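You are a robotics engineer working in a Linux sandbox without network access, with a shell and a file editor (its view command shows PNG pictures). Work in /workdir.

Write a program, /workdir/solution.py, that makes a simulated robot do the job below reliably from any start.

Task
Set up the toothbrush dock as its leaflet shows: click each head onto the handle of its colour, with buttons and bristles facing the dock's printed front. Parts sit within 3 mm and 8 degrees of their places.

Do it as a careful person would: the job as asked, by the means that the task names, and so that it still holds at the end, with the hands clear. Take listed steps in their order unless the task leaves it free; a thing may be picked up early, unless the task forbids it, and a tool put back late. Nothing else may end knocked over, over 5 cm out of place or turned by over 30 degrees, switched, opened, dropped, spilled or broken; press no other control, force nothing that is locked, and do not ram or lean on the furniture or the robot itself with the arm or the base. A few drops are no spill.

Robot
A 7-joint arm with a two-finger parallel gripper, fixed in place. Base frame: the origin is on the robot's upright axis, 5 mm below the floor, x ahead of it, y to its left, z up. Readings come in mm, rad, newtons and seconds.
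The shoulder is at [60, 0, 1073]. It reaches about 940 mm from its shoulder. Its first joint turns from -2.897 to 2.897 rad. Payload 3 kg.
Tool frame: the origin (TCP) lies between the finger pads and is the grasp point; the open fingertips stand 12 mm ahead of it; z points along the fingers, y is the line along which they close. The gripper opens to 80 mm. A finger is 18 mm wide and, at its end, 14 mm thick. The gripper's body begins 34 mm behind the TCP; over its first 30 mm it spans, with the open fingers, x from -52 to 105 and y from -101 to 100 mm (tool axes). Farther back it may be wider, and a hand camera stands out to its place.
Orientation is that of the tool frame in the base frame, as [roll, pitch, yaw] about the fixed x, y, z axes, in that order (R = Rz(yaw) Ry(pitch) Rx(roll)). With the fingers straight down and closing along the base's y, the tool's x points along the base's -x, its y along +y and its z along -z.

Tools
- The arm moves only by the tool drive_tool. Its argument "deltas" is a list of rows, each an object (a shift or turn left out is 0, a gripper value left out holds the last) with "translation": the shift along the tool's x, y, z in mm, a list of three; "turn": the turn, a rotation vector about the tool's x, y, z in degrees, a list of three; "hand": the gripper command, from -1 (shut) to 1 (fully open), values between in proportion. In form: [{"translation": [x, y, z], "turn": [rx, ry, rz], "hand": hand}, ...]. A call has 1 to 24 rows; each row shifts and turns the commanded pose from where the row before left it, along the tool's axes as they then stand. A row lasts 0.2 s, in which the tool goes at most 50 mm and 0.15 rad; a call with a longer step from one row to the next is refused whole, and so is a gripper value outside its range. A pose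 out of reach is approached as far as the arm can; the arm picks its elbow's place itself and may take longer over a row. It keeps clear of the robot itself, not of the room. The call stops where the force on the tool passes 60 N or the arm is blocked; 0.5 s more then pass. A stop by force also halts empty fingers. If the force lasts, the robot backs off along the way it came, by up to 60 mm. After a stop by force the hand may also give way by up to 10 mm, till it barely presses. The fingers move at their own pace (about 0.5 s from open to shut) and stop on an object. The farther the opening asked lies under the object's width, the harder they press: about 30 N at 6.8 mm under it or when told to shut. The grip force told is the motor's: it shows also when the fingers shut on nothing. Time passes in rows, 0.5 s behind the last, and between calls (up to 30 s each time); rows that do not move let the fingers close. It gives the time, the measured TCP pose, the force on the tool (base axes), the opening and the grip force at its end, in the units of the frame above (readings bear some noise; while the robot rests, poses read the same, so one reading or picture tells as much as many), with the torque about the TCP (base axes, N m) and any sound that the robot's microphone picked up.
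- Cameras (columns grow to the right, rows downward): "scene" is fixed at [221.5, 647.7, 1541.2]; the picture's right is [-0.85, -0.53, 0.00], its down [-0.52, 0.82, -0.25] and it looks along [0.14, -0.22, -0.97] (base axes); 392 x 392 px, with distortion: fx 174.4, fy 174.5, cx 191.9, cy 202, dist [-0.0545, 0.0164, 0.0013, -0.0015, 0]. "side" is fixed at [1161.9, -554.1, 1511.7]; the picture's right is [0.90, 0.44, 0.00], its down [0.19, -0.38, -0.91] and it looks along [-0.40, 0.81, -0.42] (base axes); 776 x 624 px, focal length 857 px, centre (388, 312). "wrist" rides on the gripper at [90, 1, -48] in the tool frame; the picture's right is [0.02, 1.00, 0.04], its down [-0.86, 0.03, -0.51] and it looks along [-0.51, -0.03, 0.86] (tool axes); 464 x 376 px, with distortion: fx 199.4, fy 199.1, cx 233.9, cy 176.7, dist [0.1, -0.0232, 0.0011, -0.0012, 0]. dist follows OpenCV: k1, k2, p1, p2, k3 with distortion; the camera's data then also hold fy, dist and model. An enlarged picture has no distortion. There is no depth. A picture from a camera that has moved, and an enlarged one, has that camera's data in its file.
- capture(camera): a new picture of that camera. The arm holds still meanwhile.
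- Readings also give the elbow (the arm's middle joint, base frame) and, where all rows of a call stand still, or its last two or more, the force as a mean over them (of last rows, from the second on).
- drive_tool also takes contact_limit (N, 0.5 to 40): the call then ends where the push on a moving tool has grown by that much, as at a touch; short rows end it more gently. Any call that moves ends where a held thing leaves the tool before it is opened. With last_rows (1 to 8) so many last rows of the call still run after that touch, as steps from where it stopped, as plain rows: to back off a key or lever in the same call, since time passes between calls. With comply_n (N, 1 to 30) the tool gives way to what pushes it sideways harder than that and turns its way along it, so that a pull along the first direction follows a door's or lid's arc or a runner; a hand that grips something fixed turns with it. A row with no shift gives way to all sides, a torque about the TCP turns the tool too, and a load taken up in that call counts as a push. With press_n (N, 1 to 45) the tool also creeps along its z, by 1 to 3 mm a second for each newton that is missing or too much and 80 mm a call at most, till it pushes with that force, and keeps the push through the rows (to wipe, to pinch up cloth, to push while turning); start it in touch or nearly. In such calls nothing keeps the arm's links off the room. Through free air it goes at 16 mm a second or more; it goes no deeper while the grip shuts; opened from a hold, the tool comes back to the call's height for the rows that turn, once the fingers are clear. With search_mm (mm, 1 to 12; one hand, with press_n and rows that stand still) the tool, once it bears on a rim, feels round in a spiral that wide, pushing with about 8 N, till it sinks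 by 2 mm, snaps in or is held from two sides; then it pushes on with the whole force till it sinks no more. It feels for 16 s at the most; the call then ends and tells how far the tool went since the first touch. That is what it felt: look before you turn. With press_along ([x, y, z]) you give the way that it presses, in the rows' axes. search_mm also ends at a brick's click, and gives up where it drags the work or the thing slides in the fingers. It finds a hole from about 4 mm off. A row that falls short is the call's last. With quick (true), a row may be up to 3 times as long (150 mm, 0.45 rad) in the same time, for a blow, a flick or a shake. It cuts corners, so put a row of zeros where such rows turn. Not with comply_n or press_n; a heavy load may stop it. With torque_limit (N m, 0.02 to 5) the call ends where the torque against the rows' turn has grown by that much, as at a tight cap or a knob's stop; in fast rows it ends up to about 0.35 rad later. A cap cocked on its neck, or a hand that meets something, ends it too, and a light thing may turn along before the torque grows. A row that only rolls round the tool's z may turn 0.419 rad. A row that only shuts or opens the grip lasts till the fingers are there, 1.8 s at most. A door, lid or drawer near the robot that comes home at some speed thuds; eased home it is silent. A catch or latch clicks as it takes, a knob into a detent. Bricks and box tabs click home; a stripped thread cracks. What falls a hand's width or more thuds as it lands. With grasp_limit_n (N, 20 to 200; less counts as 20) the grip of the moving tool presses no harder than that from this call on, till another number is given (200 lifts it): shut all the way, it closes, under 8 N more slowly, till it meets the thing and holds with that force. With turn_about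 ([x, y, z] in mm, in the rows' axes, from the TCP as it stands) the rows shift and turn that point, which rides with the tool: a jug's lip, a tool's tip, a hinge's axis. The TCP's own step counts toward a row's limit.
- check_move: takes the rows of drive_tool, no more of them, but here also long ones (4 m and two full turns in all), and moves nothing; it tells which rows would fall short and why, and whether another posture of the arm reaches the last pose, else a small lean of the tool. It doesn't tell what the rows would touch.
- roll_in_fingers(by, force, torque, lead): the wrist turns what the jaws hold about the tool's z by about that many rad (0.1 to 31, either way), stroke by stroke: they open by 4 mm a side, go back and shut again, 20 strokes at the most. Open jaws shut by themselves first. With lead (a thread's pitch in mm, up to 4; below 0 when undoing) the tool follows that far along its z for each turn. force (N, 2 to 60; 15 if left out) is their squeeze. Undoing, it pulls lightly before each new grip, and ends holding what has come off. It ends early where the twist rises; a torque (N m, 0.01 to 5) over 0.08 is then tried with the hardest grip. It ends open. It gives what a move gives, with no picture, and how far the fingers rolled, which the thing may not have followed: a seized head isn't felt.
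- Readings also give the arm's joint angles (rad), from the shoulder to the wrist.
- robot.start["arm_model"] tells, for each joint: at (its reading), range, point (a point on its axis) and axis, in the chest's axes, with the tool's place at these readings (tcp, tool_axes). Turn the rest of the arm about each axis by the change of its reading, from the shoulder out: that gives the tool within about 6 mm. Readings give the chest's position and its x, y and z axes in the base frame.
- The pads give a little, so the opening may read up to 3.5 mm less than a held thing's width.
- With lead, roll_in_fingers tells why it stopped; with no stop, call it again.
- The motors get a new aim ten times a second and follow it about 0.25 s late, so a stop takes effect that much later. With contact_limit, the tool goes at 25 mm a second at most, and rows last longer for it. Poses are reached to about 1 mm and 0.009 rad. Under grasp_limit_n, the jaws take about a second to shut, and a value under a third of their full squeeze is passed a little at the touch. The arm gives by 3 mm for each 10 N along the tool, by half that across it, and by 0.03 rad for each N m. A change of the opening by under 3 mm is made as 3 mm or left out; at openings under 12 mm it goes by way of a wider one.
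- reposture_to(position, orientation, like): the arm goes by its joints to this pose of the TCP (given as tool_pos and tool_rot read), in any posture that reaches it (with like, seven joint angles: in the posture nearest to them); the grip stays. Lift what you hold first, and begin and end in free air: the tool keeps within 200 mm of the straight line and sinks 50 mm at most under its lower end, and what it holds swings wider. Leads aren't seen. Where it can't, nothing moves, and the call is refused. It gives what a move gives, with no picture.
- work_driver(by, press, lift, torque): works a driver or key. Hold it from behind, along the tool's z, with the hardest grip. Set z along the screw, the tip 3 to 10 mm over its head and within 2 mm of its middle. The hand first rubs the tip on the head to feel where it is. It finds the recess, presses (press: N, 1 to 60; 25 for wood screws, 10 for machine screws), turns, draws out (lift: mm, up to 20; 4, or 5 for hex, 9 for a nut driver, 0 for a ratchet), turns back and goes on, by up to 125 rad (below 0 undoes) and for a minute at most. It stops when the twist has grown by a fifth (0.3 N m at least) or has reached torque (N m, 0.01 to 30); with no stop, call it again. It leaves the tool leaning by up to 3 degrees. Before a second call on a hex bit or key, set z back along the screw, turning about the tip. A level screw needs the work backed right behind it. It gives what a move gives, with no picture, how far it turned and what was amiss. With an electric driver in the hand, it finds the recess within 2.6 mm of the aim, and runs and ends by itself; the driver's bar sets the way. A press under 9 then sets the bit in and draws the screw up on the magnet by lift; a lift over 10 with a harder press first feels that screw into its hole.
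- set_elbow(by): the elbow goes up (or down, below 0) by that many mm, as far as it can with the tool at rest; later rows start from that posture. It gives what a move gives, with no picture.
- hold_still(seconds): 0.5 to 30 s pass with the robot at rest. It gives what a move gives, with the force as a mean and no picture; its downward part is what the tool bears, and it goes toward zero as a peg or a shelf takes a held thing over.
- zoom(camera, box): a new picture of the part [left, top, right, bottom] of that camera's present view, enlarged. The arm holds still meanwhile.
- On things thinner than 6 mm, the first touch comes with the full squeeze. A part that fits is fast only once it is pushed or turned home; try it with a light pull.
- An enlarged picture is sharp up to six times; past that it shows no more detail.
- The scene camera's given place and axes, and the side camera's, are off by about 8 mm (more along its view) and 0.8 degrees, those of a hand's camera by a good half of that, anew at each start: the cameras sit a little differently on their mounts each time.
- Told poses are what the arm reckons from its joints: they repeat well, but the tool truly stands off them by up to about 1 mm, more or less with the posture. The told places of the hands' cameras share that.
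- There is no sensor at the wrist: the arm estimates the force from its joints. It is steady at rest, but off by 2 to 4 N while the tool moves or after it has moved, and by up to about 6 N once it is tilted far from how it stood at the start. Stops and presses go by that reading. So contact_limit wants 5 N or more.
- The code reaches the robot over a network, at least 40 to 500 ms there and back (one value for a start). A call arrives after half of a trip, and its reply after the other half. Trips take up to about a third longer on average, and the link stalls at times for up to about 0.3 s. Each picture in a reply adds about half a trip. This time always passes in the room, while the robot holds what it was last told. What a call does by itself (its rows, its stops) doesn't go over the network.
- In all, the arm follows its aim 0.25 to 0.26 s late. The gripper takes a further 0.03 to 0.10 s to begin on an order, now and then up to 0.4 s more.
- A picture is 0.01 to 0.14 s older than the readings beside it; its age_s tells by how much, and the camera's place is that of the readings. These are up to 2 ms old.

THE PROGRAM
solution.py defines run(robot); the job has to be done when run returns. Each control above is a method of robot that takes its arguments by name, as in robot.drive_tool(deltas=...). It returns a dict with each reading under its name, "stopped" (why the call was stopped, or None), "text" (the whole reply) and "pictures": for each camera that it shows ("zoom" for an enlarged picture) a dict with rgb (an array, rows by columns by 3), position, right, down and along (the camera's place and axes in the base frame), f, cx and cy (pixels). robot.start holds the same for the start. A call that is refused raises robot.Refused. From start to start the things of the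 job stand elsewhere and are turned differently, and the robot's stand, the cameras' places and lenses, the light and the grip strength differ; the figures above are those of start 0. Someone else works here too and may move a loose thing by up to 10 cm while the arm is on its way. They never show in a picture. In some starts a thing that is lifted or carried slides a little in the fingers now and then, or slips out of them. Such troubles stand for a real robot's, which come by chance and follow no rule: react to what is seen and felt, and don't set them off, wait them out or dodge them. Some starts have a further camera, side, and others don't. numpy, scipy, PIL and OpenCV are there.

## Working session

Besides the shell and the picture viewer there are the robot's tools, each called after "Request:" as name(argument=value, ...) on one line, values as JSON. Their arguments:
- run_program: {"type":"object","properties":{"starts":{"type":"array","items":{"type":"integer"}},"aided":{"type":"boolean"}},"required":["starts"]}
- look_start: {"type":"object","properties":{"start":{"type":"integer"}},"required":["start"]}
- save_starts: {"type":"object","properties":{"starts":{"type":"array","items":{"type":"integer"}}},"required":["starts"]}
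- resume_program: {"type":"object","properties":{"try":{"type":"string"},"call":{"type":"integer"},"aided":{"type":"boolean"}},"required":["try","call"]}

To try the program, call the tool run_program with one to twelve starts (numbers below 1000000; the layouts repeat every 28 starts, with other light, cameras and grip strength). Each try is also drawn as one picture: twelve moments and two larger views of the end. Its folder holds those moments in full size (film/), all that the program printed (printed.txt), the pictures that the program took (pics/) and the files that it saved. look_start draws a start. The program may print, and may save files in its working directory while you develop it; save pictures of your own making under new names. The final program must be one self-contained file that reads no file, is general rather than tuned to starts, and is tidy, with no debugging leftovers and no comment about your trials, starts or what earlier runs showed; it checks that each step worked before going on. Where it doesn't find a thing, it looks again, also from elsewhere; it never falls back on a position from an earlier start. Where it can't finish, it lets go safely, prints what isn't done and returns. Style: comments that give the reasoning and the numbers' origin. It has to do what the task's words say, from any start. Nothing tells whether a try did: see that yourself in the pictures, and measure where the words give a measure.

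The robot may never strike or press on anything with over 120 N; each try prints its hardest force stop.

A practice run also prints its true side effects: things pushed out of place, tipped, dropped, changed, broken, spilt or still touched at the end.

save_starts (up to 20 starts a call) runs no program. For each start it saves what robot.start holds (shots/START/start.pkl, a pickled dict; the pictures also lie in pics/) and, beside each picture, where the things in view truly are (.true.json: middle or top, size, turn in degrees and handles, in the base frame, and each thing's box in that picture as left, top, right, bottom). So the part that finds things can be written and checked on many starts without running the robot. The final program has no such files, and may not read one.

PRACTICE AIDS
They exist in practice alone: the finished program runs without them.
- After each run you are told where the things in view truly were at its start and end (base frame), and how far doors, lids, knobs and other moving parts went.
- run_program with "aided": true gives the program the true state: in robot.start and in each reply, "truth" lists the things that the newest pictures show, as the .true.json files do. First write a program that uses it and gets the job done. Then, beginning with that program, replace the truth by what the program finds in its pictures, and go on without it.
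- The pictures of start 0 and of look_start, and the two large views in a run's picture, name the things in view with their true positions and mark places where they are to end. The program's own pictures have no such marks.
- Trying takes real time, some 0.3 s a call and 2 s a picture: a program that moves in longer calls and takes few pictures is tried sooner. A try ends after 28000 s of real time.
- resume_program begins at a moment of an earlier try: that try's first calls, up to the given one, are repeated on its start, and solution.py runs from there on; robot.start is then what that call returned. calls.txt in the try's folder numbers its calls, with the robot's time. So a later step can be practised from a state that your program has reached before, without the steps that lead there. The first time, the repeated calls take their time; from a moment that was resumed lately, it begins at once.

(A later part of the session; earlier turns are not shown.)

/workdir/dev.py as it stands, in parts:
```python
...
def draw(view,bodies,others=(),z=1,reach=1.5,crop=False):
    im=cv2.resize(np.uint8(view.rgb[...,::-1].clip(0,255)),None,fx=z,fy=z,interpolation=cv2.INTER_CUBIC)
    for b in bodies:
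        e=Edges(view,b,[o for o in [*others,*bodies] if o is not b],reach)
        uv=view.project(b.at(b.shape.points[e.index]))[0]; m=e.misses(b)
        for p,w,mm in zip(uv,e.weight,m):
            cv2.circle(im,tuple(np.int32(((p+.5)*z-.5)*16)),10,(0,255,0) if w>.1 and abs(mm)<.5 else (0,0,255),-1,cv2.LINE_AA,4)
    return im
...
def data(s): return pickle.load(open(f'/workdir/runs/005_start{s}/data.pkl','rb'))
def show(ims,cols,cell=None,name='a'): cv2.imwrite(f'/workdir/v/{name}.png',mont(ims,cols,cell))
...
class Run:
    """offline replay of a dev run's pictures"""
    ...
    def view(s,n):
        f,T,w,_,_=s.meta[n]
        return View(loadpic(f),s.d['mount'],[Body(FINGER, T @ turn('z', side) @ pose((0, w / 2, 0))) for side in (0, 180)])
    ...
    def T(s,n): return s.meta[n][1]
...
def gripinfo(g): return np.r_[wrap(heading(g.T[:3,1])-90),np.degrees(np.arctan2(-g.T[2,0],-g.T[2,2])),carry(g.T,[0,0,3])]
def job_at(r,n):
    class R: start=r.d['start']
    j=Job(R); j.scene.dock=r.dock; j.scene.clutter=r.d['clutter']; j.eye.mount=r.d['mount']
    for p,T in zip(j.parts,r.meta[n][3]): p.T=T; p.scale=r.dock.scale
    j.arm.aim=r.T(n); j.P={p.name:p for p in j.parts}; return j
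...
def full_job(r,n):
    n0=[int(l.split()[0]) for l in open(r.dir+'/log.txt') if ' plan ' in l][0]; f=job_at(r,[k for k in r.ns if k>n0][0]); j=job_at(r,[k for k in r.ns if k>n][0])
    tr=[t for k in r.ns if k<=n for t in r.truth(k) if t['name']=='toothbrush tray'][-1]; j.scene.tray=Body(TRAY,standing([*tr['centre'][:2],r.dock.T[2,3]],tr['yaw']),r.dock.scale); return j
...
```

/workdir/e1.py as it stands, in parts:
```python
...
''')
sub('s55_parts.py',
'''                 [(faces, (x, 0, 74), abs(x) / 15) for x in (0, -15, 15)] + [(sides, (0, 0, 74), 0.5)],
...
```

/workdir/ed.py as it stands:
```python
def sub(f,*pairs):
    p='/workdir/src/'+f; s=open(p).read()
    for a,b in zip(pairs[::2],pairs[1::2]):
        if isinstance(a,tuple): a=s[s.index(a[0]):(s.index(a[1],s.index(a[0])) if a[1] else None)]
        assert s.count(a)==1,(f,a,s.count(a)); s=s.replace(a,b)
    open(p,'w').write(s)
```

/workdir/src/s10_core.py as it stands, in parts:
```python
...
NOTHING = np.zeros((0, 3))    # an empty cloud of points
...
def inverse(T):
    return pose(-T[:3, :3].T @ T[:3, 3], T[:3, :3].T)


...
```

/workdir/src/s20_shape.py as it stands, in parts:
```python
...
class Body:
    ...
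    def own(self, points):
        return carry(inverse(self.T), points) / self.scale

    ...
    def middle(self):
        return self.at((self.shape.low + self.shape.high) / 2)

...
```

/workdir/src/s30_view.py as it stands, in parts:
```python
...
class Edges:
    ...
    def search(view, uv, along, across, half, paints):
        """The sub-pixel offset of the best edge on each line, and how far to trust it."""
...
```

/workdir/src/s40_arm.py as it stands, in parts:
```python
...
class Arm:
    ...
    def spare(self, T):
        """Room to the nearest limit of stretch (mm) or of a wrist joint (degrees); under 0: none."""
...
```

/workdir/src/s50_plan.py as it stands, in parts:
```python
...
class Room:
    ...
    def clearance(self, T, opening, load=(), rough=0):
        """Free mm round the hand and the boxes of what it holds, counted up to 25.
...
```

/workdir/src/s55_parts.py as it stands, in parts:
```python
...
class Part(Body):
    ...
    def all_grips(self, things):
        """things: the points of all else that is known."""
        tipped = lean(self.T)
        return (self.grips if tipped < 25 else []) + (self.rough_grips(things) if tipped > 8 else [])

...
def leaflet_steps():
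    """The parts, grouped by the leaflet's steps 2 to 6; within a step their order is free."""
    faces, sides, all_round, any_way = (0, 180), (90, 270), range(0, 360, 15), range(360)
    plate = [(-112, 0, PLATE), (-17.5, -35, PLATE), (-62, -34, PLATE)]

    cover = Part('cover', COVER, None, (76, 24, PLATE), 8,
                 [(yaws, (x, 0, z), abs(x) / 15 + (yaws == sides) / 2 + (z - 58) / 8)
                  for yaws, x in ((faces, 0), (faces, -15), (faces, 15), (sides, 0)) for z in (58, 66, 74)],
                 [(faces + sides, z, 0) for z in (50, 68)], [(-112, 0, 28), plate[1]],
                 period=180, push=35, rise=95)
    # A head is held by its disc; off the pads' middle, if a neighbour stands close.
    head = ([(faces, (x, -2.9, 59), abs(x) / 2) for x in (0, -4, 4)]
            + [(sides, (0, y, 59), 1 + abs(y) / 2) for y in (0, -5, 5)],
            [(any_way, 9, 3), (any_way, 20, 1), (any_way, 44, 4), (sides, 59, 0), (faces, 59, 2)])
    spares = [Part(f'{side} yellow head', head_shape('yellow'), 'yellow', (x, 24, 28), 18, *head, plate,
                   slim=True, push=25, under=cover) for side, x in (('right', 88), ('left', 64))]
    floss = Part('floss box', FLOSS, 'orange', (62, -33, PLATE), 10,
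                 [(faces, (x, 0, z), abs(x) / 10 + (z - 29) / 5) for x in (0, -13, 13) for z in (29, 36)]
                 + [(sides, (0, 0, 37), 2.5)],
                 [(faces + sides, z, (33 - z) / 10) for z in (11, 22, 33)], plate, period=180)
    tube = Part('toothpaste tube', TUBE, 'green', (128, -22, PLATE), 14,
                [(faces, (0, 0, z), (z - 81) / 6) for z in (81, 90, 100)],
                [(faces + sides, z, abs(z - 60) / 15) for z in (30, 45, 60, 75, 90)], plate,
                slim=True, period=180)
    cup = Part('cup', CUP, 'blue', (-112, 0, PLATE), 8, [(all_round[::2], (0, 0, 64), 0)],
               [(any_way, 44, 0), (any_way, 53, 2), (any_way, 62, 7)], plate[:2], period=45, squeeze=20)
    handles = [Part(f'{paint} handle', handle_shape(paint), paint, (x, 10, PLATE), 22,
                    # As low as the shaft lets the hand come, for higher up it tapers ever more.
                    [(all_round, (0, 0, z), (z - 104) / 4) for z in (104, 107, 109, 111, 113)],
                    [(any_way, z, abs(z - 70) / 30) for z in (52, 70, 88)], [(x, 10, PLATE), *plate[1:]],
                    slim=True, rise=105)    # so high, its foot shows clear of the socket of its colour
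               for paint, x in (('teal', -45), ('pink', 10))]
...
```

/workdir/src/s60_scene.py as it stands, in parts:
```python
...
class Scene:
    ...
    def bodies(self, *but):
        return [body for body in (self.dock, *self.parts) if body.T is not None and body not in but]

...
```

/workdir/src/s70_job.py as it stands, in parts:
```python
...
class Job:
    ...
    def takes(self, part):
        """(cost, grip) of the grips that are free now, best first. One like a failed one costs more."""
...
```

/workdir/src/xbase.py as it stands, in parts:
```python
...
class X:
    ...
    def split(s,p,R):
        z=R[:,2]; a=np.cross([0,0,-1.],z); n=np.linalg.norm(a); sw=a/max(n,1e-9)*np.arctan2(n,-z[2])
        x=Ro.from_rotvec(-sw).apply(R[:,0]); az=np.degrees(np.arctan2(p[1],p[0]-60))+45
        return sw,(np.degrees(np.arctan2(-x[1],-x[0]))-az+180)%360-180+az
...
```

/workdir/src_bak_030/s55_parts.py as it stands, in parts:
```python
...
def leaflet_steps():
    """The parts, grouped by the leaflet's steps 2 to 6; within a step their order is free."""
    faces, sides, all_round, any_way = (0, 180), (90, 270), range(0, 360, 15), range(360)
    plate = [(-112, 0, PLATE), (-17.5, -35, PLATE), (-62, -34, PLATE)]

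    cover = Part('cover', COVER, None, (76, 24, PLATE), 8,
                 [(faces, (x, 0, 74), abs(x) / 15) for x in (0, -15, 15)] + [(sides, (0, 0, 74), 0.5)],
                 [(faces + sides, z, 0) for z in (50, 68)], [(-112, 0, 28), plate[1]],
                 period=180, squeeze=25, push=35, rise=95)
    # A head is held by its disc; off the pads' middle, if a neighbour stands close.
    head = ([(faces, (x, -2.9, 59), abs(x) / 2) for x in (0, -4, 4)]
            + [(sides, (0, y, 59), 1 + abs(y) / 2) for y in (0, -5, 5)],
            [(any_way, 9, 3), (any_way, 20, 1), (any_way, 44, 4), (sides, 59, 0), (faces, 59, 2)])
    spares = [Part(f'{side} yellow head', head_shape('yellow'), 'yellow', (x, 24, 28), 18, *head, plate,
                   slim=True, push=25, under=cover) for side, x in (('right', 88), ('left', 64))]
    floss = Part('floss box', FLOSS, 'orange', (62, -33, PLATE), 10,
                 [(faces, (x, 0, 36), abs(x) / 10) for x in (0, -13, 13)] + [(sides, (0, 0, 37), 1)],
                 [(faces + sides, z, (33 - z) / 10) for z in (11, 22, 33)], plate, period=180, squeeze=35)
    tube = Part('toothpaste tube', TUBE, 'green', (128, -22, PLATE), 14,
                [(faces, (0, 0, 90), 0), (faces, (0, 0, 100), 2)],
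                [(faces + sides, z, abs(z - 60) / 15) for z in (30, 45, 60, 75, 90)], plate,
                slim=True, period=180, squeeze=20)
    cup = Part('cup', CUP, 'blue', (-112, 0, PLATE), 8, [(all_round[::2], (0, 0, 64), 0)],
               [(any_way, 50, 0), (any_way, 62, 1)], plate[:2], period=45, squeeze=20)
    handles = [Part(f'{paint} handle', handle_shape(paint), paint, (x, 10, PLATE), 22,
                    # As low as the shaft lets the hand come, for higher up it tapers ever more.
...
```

```bash
cd /workdir; cat > t4.py <<'E'
exec(open('dev.py').read())
r=Run('032_start91'); j=full_job(r,282); s=j.scene; p=j.P['floss box']
print(s.dock.own(p.middle()),(inverse(s.dock.T)@p.T)[:3,:3])
room=s.room(p); G=p.all_grips(room.cloud); print(len(G),len(p.all_grips(NOTHING)))
for g in G: print(gripinfo(g),round(g.cost,1),round(g.width,1),g.rights,round(room.clearance(p.T@g.approach,g.opening),1),round(j.arm.spare(p.T@g.approach)))
print(len(j.takes(p)))
ims=[draw(r.view(n),[p],s.bodies(p)) for n in r.ns if 274<=n<=282][:2]
r=Run('032_start89')
for n in (152,155):
    j=job_at(r,n); c=j.P['cover']; ims.append(draw(r.view(n),[c],j.scene.bodies(c)))
show(ims,2,(620,500))
E
python3 t4.py; grep -n "def grip_score" -A12 src/s37_depth.py | cut -d- -f2-;  grep -n "def best_fit" -A14 src/s37_depth.py | cut -d- -f2-
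```

```text
[-86.08 -36.92  31.95] [[ 0.59 -0.14  0.79]
 [-0.77  0.2   0.61]
 [-0.24 -0.97  0.01]]
125 126
[ 90.   119.56  -0.   -12.75  10.29] 15.3 35.2 False 4.0 -6
[ 90.   119.56  -0.   -12.75  10.29] 17.8 35.2 False 4.6 -22
[ 90.   104.56  -0.   -11.48  10.28] 12.8 35.2 False 4.0 8
[ 90.   104.56  -0.   -11.48  10.28] 15.3 35.2 False 8.2 15
[ 90.   104.56  -0.    -8.48  10.26] 14.6 35.2 False 2.4 0
[ 90.   104.56  -0.    -8.48  10.26] 17.1 35.2 False 1.5 -1
[ 90.   104.56  -0.    -6.48  10.24] 16.6 35.2 False 3.1 -4
[90.   89.56 -0.   -9.45 10.27] 10.5 35.2 False 4.0 19
[90.   89.56 -0.   -9.45 10.27] 13.0 35.2 False 5.5 19
[90.   89.56 -0.   -9.45 10.27] 13.0 35.2 False 4.0 19
[90.   89.56 -0.   -9.45 10.27] 15.5 35.2 False 4.0 19
[90.   89.56 -0.   -9.45 10.27] 15.5 35.2 False 4.1 19
[ 90.    72.56  -0.   -11.69  10.28] 9.4 35.2 False 4.9 38
[ 90.    72.56  -0.   -11.69  10.28] 11.9 35.2 False 5.6 32
[ 90.    72.56  -0.   -11.69  10.28] 11.9 35.2 False 4.5 42
[ 90.    72.56  -0.   -11.69  10.28] 14.4 35.2 False 4.1 26
[90.   72.56 -0.   -5.19 10.23] 12.7 35.2 False 2.2 43
[ 90.    55.56  -0.   -12.95  10.29] 8.3 35.2 False 4.6 58
[ 90.    55.56  -0.   -12.95  10.29] 10.8 35.2 False 6.0 49
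[ 90.    55.56  -0.   -12.95  10.29] 10.8 35.2 False 4.1 65
[ 90.    55.56  -0.   -12.95  10.29] 13.3 35.2 False 5.0 38
[90.   55.56 -0.   -3.95 10.22] 11.1 35.2 False 0.3 67
[ -90.   -119.56    0.    -12.75   10.29] 15.3 35.2 False 4.0 9
[ -90.   -119.56    0.     -9.75   10.27] 17.0 35.2 False 6.7 20
[ -90.   -119.56    0.    -12.75   10.29] 17.8 35.2 False 4.6 -2
[ -90.   -119.56    0.     -9.75   10.27] 19.5 35.2 False 4.6 32
[ -90.   -119.56    0.     -4.45   10.23] 18.2 35.2 False 2.7 -4
[ -90.   -104.56    0.    -11.48   10.28] 12.8 35.2 False 4.0 8
[ -90.   -104.56    0.    -11.48   10.28] 15.3 35.2 False 8.2 15
[ -90.   -104.56    0.     -8.48   10.26] 14.6 35.2 False 2.4 0
[ -90.   -104.56    0.     -8.48   10.26] 17.1 35.2 False 3.7 22
[ -90.   -104.56    0.     -6.48   10.24] 16.6 35.2 False 3.1 -4
[-90.   -89.56   0.    -9.45  10.27] 10.5 35.2 False 4.0 19
[-90.   -89.56   0.    -9.45  10.27] 13.0 35.2 False 5.5 19
[-90.   -89.56   0.    -9.45  10.27] 13.0 35.2 False 4.0 19
[-90.   -89.56   0.    -9.45  10.27] 15.5 35.2 False 4.0 19
[-90.   -89.56   0.    -9.45  10.27] 15.5 35.2 False 4.1 19
[-90.   -72.56   0.   -11.69  10.28] 9.4 35.2 False 4.9 38
[-90.   -72.56   0.   -11.69  10.28] 11.9 35.2 False 5.6 32
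[-90.   -72.56   0.   -11.69  10.28] 11.9 35.2 False 4.5 38
[-90.   -72.56   0.   -11.69  10.28] 14.4 35.2 False 4.1 26
[-90.   -72.56   0.    -5.19  10.23] 12.7 35.2 False 2.2 24
[ 90.   119.56  -0.   -12.67  20.48] 14.1 35.2 False 4.8 -4
[ 90.   119.56  -0.   -12.67  20.48] 16.6 35.2 False 7.3 -9
[ 90.   119.56  -0.   -12.67  20.48] 16.6 35.2 False 4.1 -22
[ 90.   119.56  -0.   -12.67  20.48] 19.1 35.2 False -1.4 -18
[ 90.   104.56  -0.   -11.4   20.47] 11.7 35.2 False 4.9 8
[ 90.   104.56  -0.   -11.4   20.47] 14.2 35.2 False 7.1 15
[ 90.   104.56  -0.   -11.4   20.47] 14.2 35.2 False 4.1 1
[ 90.   104.56  -0.   -11.4   20.47] 16.7 35.2 False 4.6 -1
[ 90.   104.56  -0.    -8.4   20.45] 16.0 35.2 False 3.1 -4
[90.   89.56 -0.   -9.37 20.46] 9.4 35.2 False 4.5 19
[90.   89.56 -0.   -9.37 20.46] 11.9 35.2 False 4.0 19
[90.   89.56 -0.   -9.37 20.46] 11.9 35.2 False 4.0 19
[90.   89.56 -0.   -9.37 20.46] 14.4 35.2 False 4.0 19
[90.   89.56 -0.   -9.37 20.46] 14.4 35.2 False 4.0 19
[ 90.    72.56  -0.   -11.61  20.48] 8.2 35.2 False 5.1 39
[ 90.    72.56  -0.   -11.61  20.48] 10.7 35.2 False 4.4 33
[ 90.    72.56  -0.   -11.61  20.48] 10.7 35.2 False 6.6 43
[90.   72.56 -0.   -8.61 20.45] 12.5 35.2 False 2.7 26
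[ 90.    72.56  -0.   -11.61  20.48] 13.2 35.2 False 4.0 44
[ 90.    55.56  -0.   -12.87  20.49] 7.2 35.2 False 5.3 59
[ 90.    55.56  -0.   -12.87  20.49] 9.7 35.2 False 5.1 50
[ 90.    55.56  -0.   -12.87  20.49] 9.7 35.2 False 6.0 66
[90.   55.56 -0.   -9.87 20.46] 11.4 35.2 False 2.2 39
[ 90.    55.56  -0.   -12.87  20.49] 12.2 35.2 False 4.1 69
[ -90.   -119.56    0.    -12.67   20.48] 14.1 35.2 False 4.8 8
[ -90.   -119.56    0.    -12.67   20.48] 16.6 35.2 False 7.3 20
[ -90.   -119.56    0.    -12.67   20.48] 16.6 35.2 False 4.1 -2
[ -90.   -119.56    0.    -12.67   20.48] 19.1 35.2 False 4.1 32
[ -90.   -119.56    0.     -9.67   20.46] 18.4 35.2 False 3.3 -3
[ -90.   -104.56    0.    -11.4    20.47] 11.7 35.2 False 4.9 8
[ -90.   -104.56    0.    -11.4    20.47] 14.2 35.2 False 7.1 15
[ -90.   -104.56    0.    -11.4    20.47] 14.2 35.2 False 4.1 1
[ -90.   -104.56    0.    -11.4    20.47] 16.7 35.2 False 4.6 22
[ -90.   -104.56    0.     -8.4    20.45] 16.0 35.2 False 3.1 -4
[-90.   -89.56   0.    -9.37  20.46] 9.4 35.2 False 4.5 19
[-90.   -89.56   0.    -9.37  20.46] 11.9 35.2 False 4.0 19
[-90.   -89.56   0.    -9.37  20.46] 11.9 35.2 False 4.0 19
[-90.   -89.56   0.    -9.37  20.46] 14.4 35.2 False 4.0 19
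[-90.   -89.56   0.    -9.37  20.46] 14.4 35.2 False 4.0 19
[-90.   -72.56   0.   -11.61  20.48] 8.2 35.2 False 5.1 39
[-90.   -72.56   0.   -11.61  20.48] 10.7 35.2 False -2.6 33
[-90.   -72.56   0.   -11.61  20.48] 10.7 35.2 False 6.6 38
[-90.   -72.56   0.    -8.61  20.45] 12.5 35.2 False 2.7 26
[-90.   -72.56   0.   -11.61  20.48] 13.2 35.2 False 4.0 24
[ 90.   119.56   0.   -12.59  30.68] 13.0 35.2 False 5.0 -3
[ 90.   119.56   0.   -12.59  30.68] 15.5 35.2 False 4.6 -8
[ 90.   119.56   0.   -12.59  30.68] 15.5 35.2 False 5.7 -21
[ 90.   119.56   0.   -12.59  30.68] 18.0 35.2 False 4.0 -2
[ 90.   104.56   0.   -11.32  30.67] 10.6 35.2 False 5.0 8
[ 90.   104.56   0.   -11.32  30.67] 13.1 35.2 False 4.9 15
[ 90.   104.56   0.   -11.32  30.67] 13.1 35.2 False 5.2 1
[ 90.   104.56   0.   -11.32  30.67] 15.6 35.2 False 4.0 -2
[90.   89.56 -0.   -9.3  30.65] 8.3 35.2 False 4.0 20
[90.   89.56 -0.   -9.3  30.65] 10.8 35.2 False 4.0 20
[90.   89.56 -0.   -9.3  30.65] 10.8 35.2 False 4.9 20
[90.   89.56 -0.   -9.3  30.65] 13.3 35.2 False 4.0 20
[ 90.    72.56  -0.   -11.53  30.67] 7.1 35.2 False 4.2 40
[ 90.    72.56  -0.   -11.53  30.67] 9.6 35.2 False 4.3 34
[90.   72.56 -0.   -8.53 30.64] 8.9 35.2 False 6.4 43
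[ 90.    72.56  -0.   -11.53  30.67] 12.1 35.2 False 2.4 26
[90.   72.56 -0.   -8.53 30.64] 11.4 35.2 False 2.7 45
[ 90.    55.56  -0.   -12.79  30.68] 6.1 35.2 False 4.1 60
[ 90.    55.56  -0.   -12.79  30.68] 8.6 35.2 False 4.0 51
[90.   55.56 -0.   -9.79 30.65] 7.8 35.2 False 6.6 66
[ 90.    55.56  -0.   -12.79  30.68] 11.1 35.2 False 2.5 39
[ 90.    55.56  -0.   -12.79  30.68] 11.1 35.2 False 4.9 70
[ -90.   -119.56    0.    -12.59   30.68] 13.0 35.2 False 5.0 8
[ -90.   -119.56    0.    -12.59   30.68] 15.5 35.2 False 4.6 20
[ -90.   -119.56    0.    -12.59   30.68] 15.5 35.2 False 5.7 -2
[ -90.   -119.56    0.    -12.59   30.68] 18.0 35.2 False 4.0 -2
[ -90.   -104.56    0.    -11.32   30.67] 10.6 35.2 False 5.0 8
[ -90.   -104.56    0.    -11.32   30.67] 13.1 35.2 False 4.9 15
[ -90.   -104.56    0.    -11.32   30.67] 13.1 35.2 False 5.2 1
[ -90.   -104.56    0.    -11.32   30.67] 15.6 35.2 False 4.0 -2
[-90.   -89.56   0.    -9.3   30.65] 8.3 35.2 False 4.0 20
[-90.   -89.56   0.    -9.3   30.65] 10.8 35.2 False 4.0 20
[-90.   -89.56   0.    -9.3   30.65] 10.8 35.2 False 4.9 20
[-90.   -89.56   0.    -9.3   30.65] 13.3 35.2 False 4.0 20
[-90.   -72.56   0.   -11.53  30.67] 7.1 35.2 False 1.9 40
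[-90.   -72.56   0.   -11.53  30.67] 9.6 35.2 False -10.3 34
[-90.   -72.56   0.    -8.53  30.64] 8.9 35.2 False 6.4 38
[-90.   -72.56   0.   -11.53  30.67] 12.1 35.2 False 2.4 26
[-90.   -72.56   0.    -8.53  30.64] 11.4 35.2 False 2.7 24
91
218:def grip_score(part, views, others, within=0.8):
    """Agreement, with a say for the few edges across either end: only they tell slide and swing."""
    shape, score = part.shape, agreement(part, views, others, within)
    top = shape.points[:, 2] > 0.7 * shape.high[2]
    for end in (top, ~top):
        met, total = tally(part, views, others, within, end & (abs(shape.along[:, 2]) < 0.7))
        score += 0.5 * (met - 0.6 * total) / (total + 8)    # an end that is hidden says nothing
    return score


def find_held(part, view, others, tool, slides, wobbly):
    """The part as it sits in the fingers, from where it is expected.

90:def best_fit(trials, views, others, spread, reach, frame=None, score=likeness, count=4):
    """(score, part) of the best fit that begins at one of the likeliest trials."""
    rank = merit if score is likeness else score
    trials = sorted(trials, key=lambda trial: -rank(trial, views, others, reach / 2))
    reaches = np.geomspace(reach, 0.7, 3 + int(reach / 3))
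    best = max((fit(trial, views, others, spread, reaches, frame) for trial in trials[:count]),
               key=lambda found: rank(found, views, others))
    return score(best, views, others), best


def spun(part):
    """The part in all its turns about its own axis."""
    return [part.moved(part.T @ turn('z', yaw)) for yaw in range(0, part.period, 15)]
```

View /workdir/v/a.png

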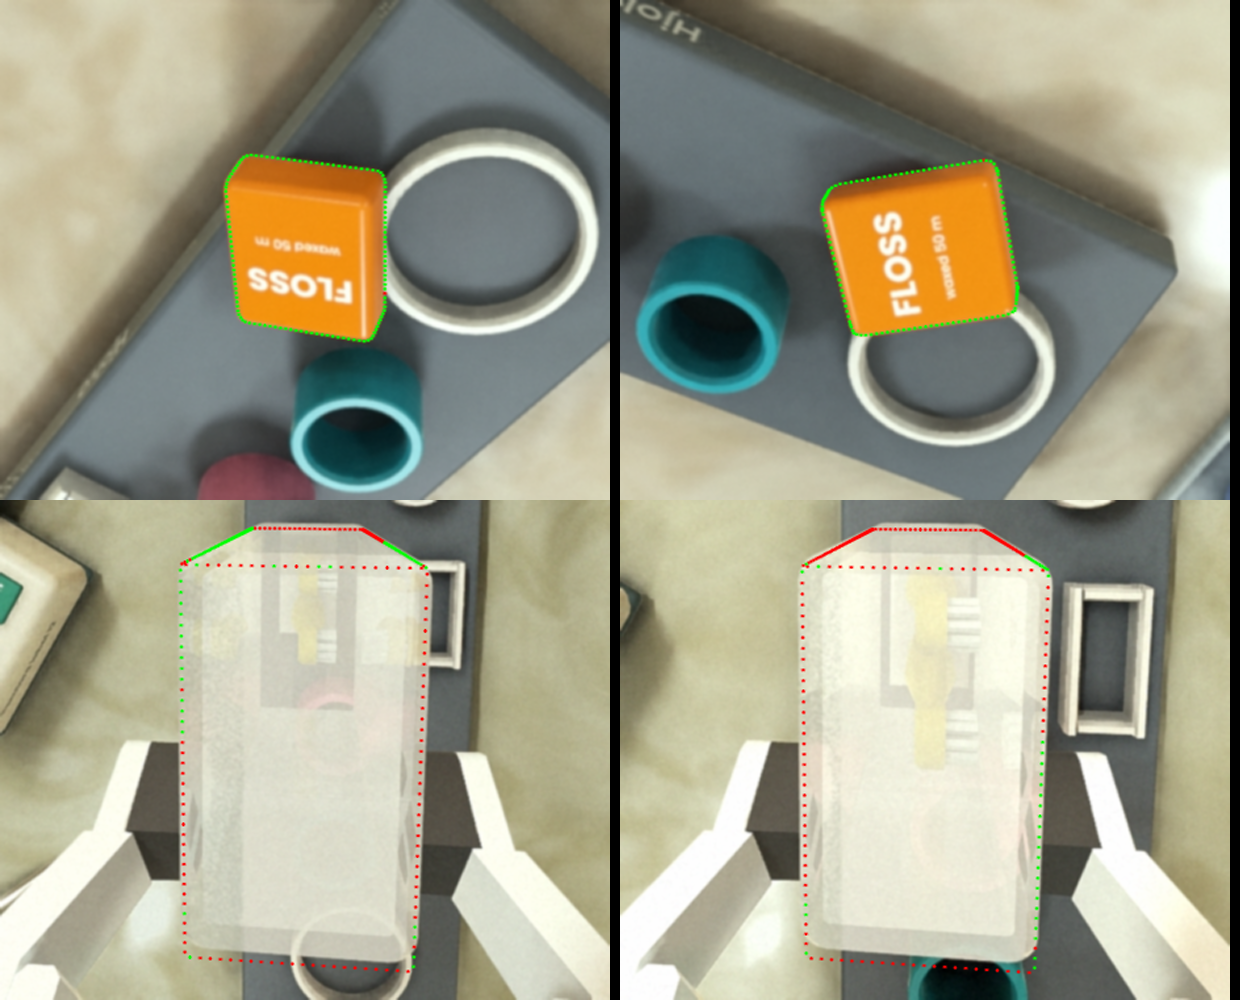

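```bash
cd /workdir; cat > e3.py <<'E'
exec(open('ed.py').read())
sub('s55_parts.py',
'''                 [(yaws, (x, 0, z), abs(x) / 15 + (yaws == sides) / 2 + (z - 58) / 8)
                  for yaws, x in ((faces, 0), (faces, -15), (faces, 15), (sides, 0)) for z in (58, 66, 74)],
''','''                 [(faces, (x, 0, 74), abs(x) / 15) for x in (0, -15, 15)] + [(sides, (0, 0, 74), 0.5)],
''',
'''period=180, push=35''','''period=180, squeeze=38, push=35''',
'''                 [(faces, (x, 0, z), abs(x) / 10 + (z - 29) / 5) for x in (0, -13, 13) for z in (29, 36)]
                 + [(sides, (0, 0, 37), 2.5)],
                 [(faces + sides, z, (33 - z) / 10) for z in (11, 22, 33)], plate, period=180)''',
'''                 [(faces, (x, 0, 36), abs(x) / 10) for x in (0, -13, 13)] + [(sides, (0, 0, 37), 1)],
                 [(faces + sides, z, abs(36 - z) / 10) for z in (11, 22, 34, 39)], plate, period=180, squeeze=45)''',
'''[(faces, (0, 0, z), (z - 81) / 6) for z in (81, 90, 100)]''','''[(faces, (0, 0, 90), 0), (faces, (0, 0, 97), 2)]''',
'''slim=True, period=180)''','''slim=True, period=180, squeeze=26)''')
E
python3 e3.py; cat > hy.py <<'E'
import glob,pickle,os,re,sys,numpy as np
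W=lambda a:(a+180)%360-180
rows=[]
for d in sorted(glob.glob('runs/0*')):
    if d[5:8]<'016' or not os.path.exists(d+'/log.txt') or not os.path.exists(d+'/data.pkl'): continue
    L=open(d+'/log.txt').read()
    if 'DROP' in L: continue
    D=pickle.load(open(d+'/data.pkl','rb')); P={p[0]:p for p in D['pics']}
    def ty(n,name,after=True):
        for k in sorted(P) if after else sorted(P)[::-1]:
            if (k>=n if after else k<=n) and P[k][4]:
                t={x['name']:x for x in P[k][4]}
                if name in t and 'toothbrush dock' in t: return W(t[name]['yaw']-t['toothbrush dock']['yaw'])
    part=None; cur={}
    for l in L.split('\n'):
        m=re.match(r'(\d+) (plan|room) ([a-z ]+) \d',l)
        if m:
            part=m[3]
            if 'handle' in part and '[' in l: cur[part]=dict(g=l.split('[')[1].split()[0])
        if part and 'handle' in part and part in cur:
            y=re.search(r'yaw (-?\d+)',l)
            if ' see ' in l and y: cur[part]['see']=int(y[1])
            if ' held ' in l and y: cur[part]['held']=int(y[1])
        m=re.match(r'(\d+) inspect (\w+) handle \d \S+ \S+ (\S+) .*yaw (-?\d+)',l)
        if m and m[2]+' handle' in cur:
            c=cur.pop(m[2]+' handle'); nm=m[2]+' toothbrush handle'
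            rows.append((float(c['g']),c.get('see'),c.get('held'),ty(int(m[1]),nm),int(m[4]),ty(10**6,nm,False),ty(10**6,m[2]+' brush head',False)))
A=np.array([[np.nan if x is None else x for x in r] for r in rows]); A[abs(A[:,6])>20,6]=np.nan
print('grip see held placed insp_err final head'); print(len(A),np.nanmean(A,0).round(1),np.nanstd(A,0).round(1),np.nanmax(abs(A),0))
print([tuple(int(x) if x==x else None for x in r) for r in A if abs(r[3])>=4 or abs(r[5])>=4])
print('final-placed',np.nanstd(A[:,5]-A[:,3]),'held-see',np.nanstd(A[:,2]-A[:,1]))
E
python3 hy.py
```

```text
grip see held placed insp_err final head
52 [-6.1  1.7  1.8 -1.8  0.5 -0.5  0.3] [124.4  16.9  17.3  17.3   1.6   2.8   1.3] [180. 100. 101. 101.   9.   8.   2.]
[(135, 29, 29, -28, 1, 2, 0), (-30, 5, 5, -5, 2, -5, -1), (135, 100, 101, -101, -2, -3, 2), (90, 2, 3, -3, 0, -4, 1), (0, -62, -65, 65, 9, 5, -1), (-30, 9, 8, -8, 1, 5, -1), (30, -1, -4, 4, -2, 5, -1), (-150, -2, -7, 7, -2, 0, 2), (-30, 4, 4, -4, 1, -4, -1), (-180, -1, 8, -8, 1, -8, None), (-150, -7, -6, 8, -2, 8, None), (75, 1, 4, -4, 1, -5, 1), (-150, 6, 4, -4, 2, -4, -1), (-150, -5, -8, 9, 1, 0, 1)]
final-placed 16.605532602652392 held-see 1.9055936036438932
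```

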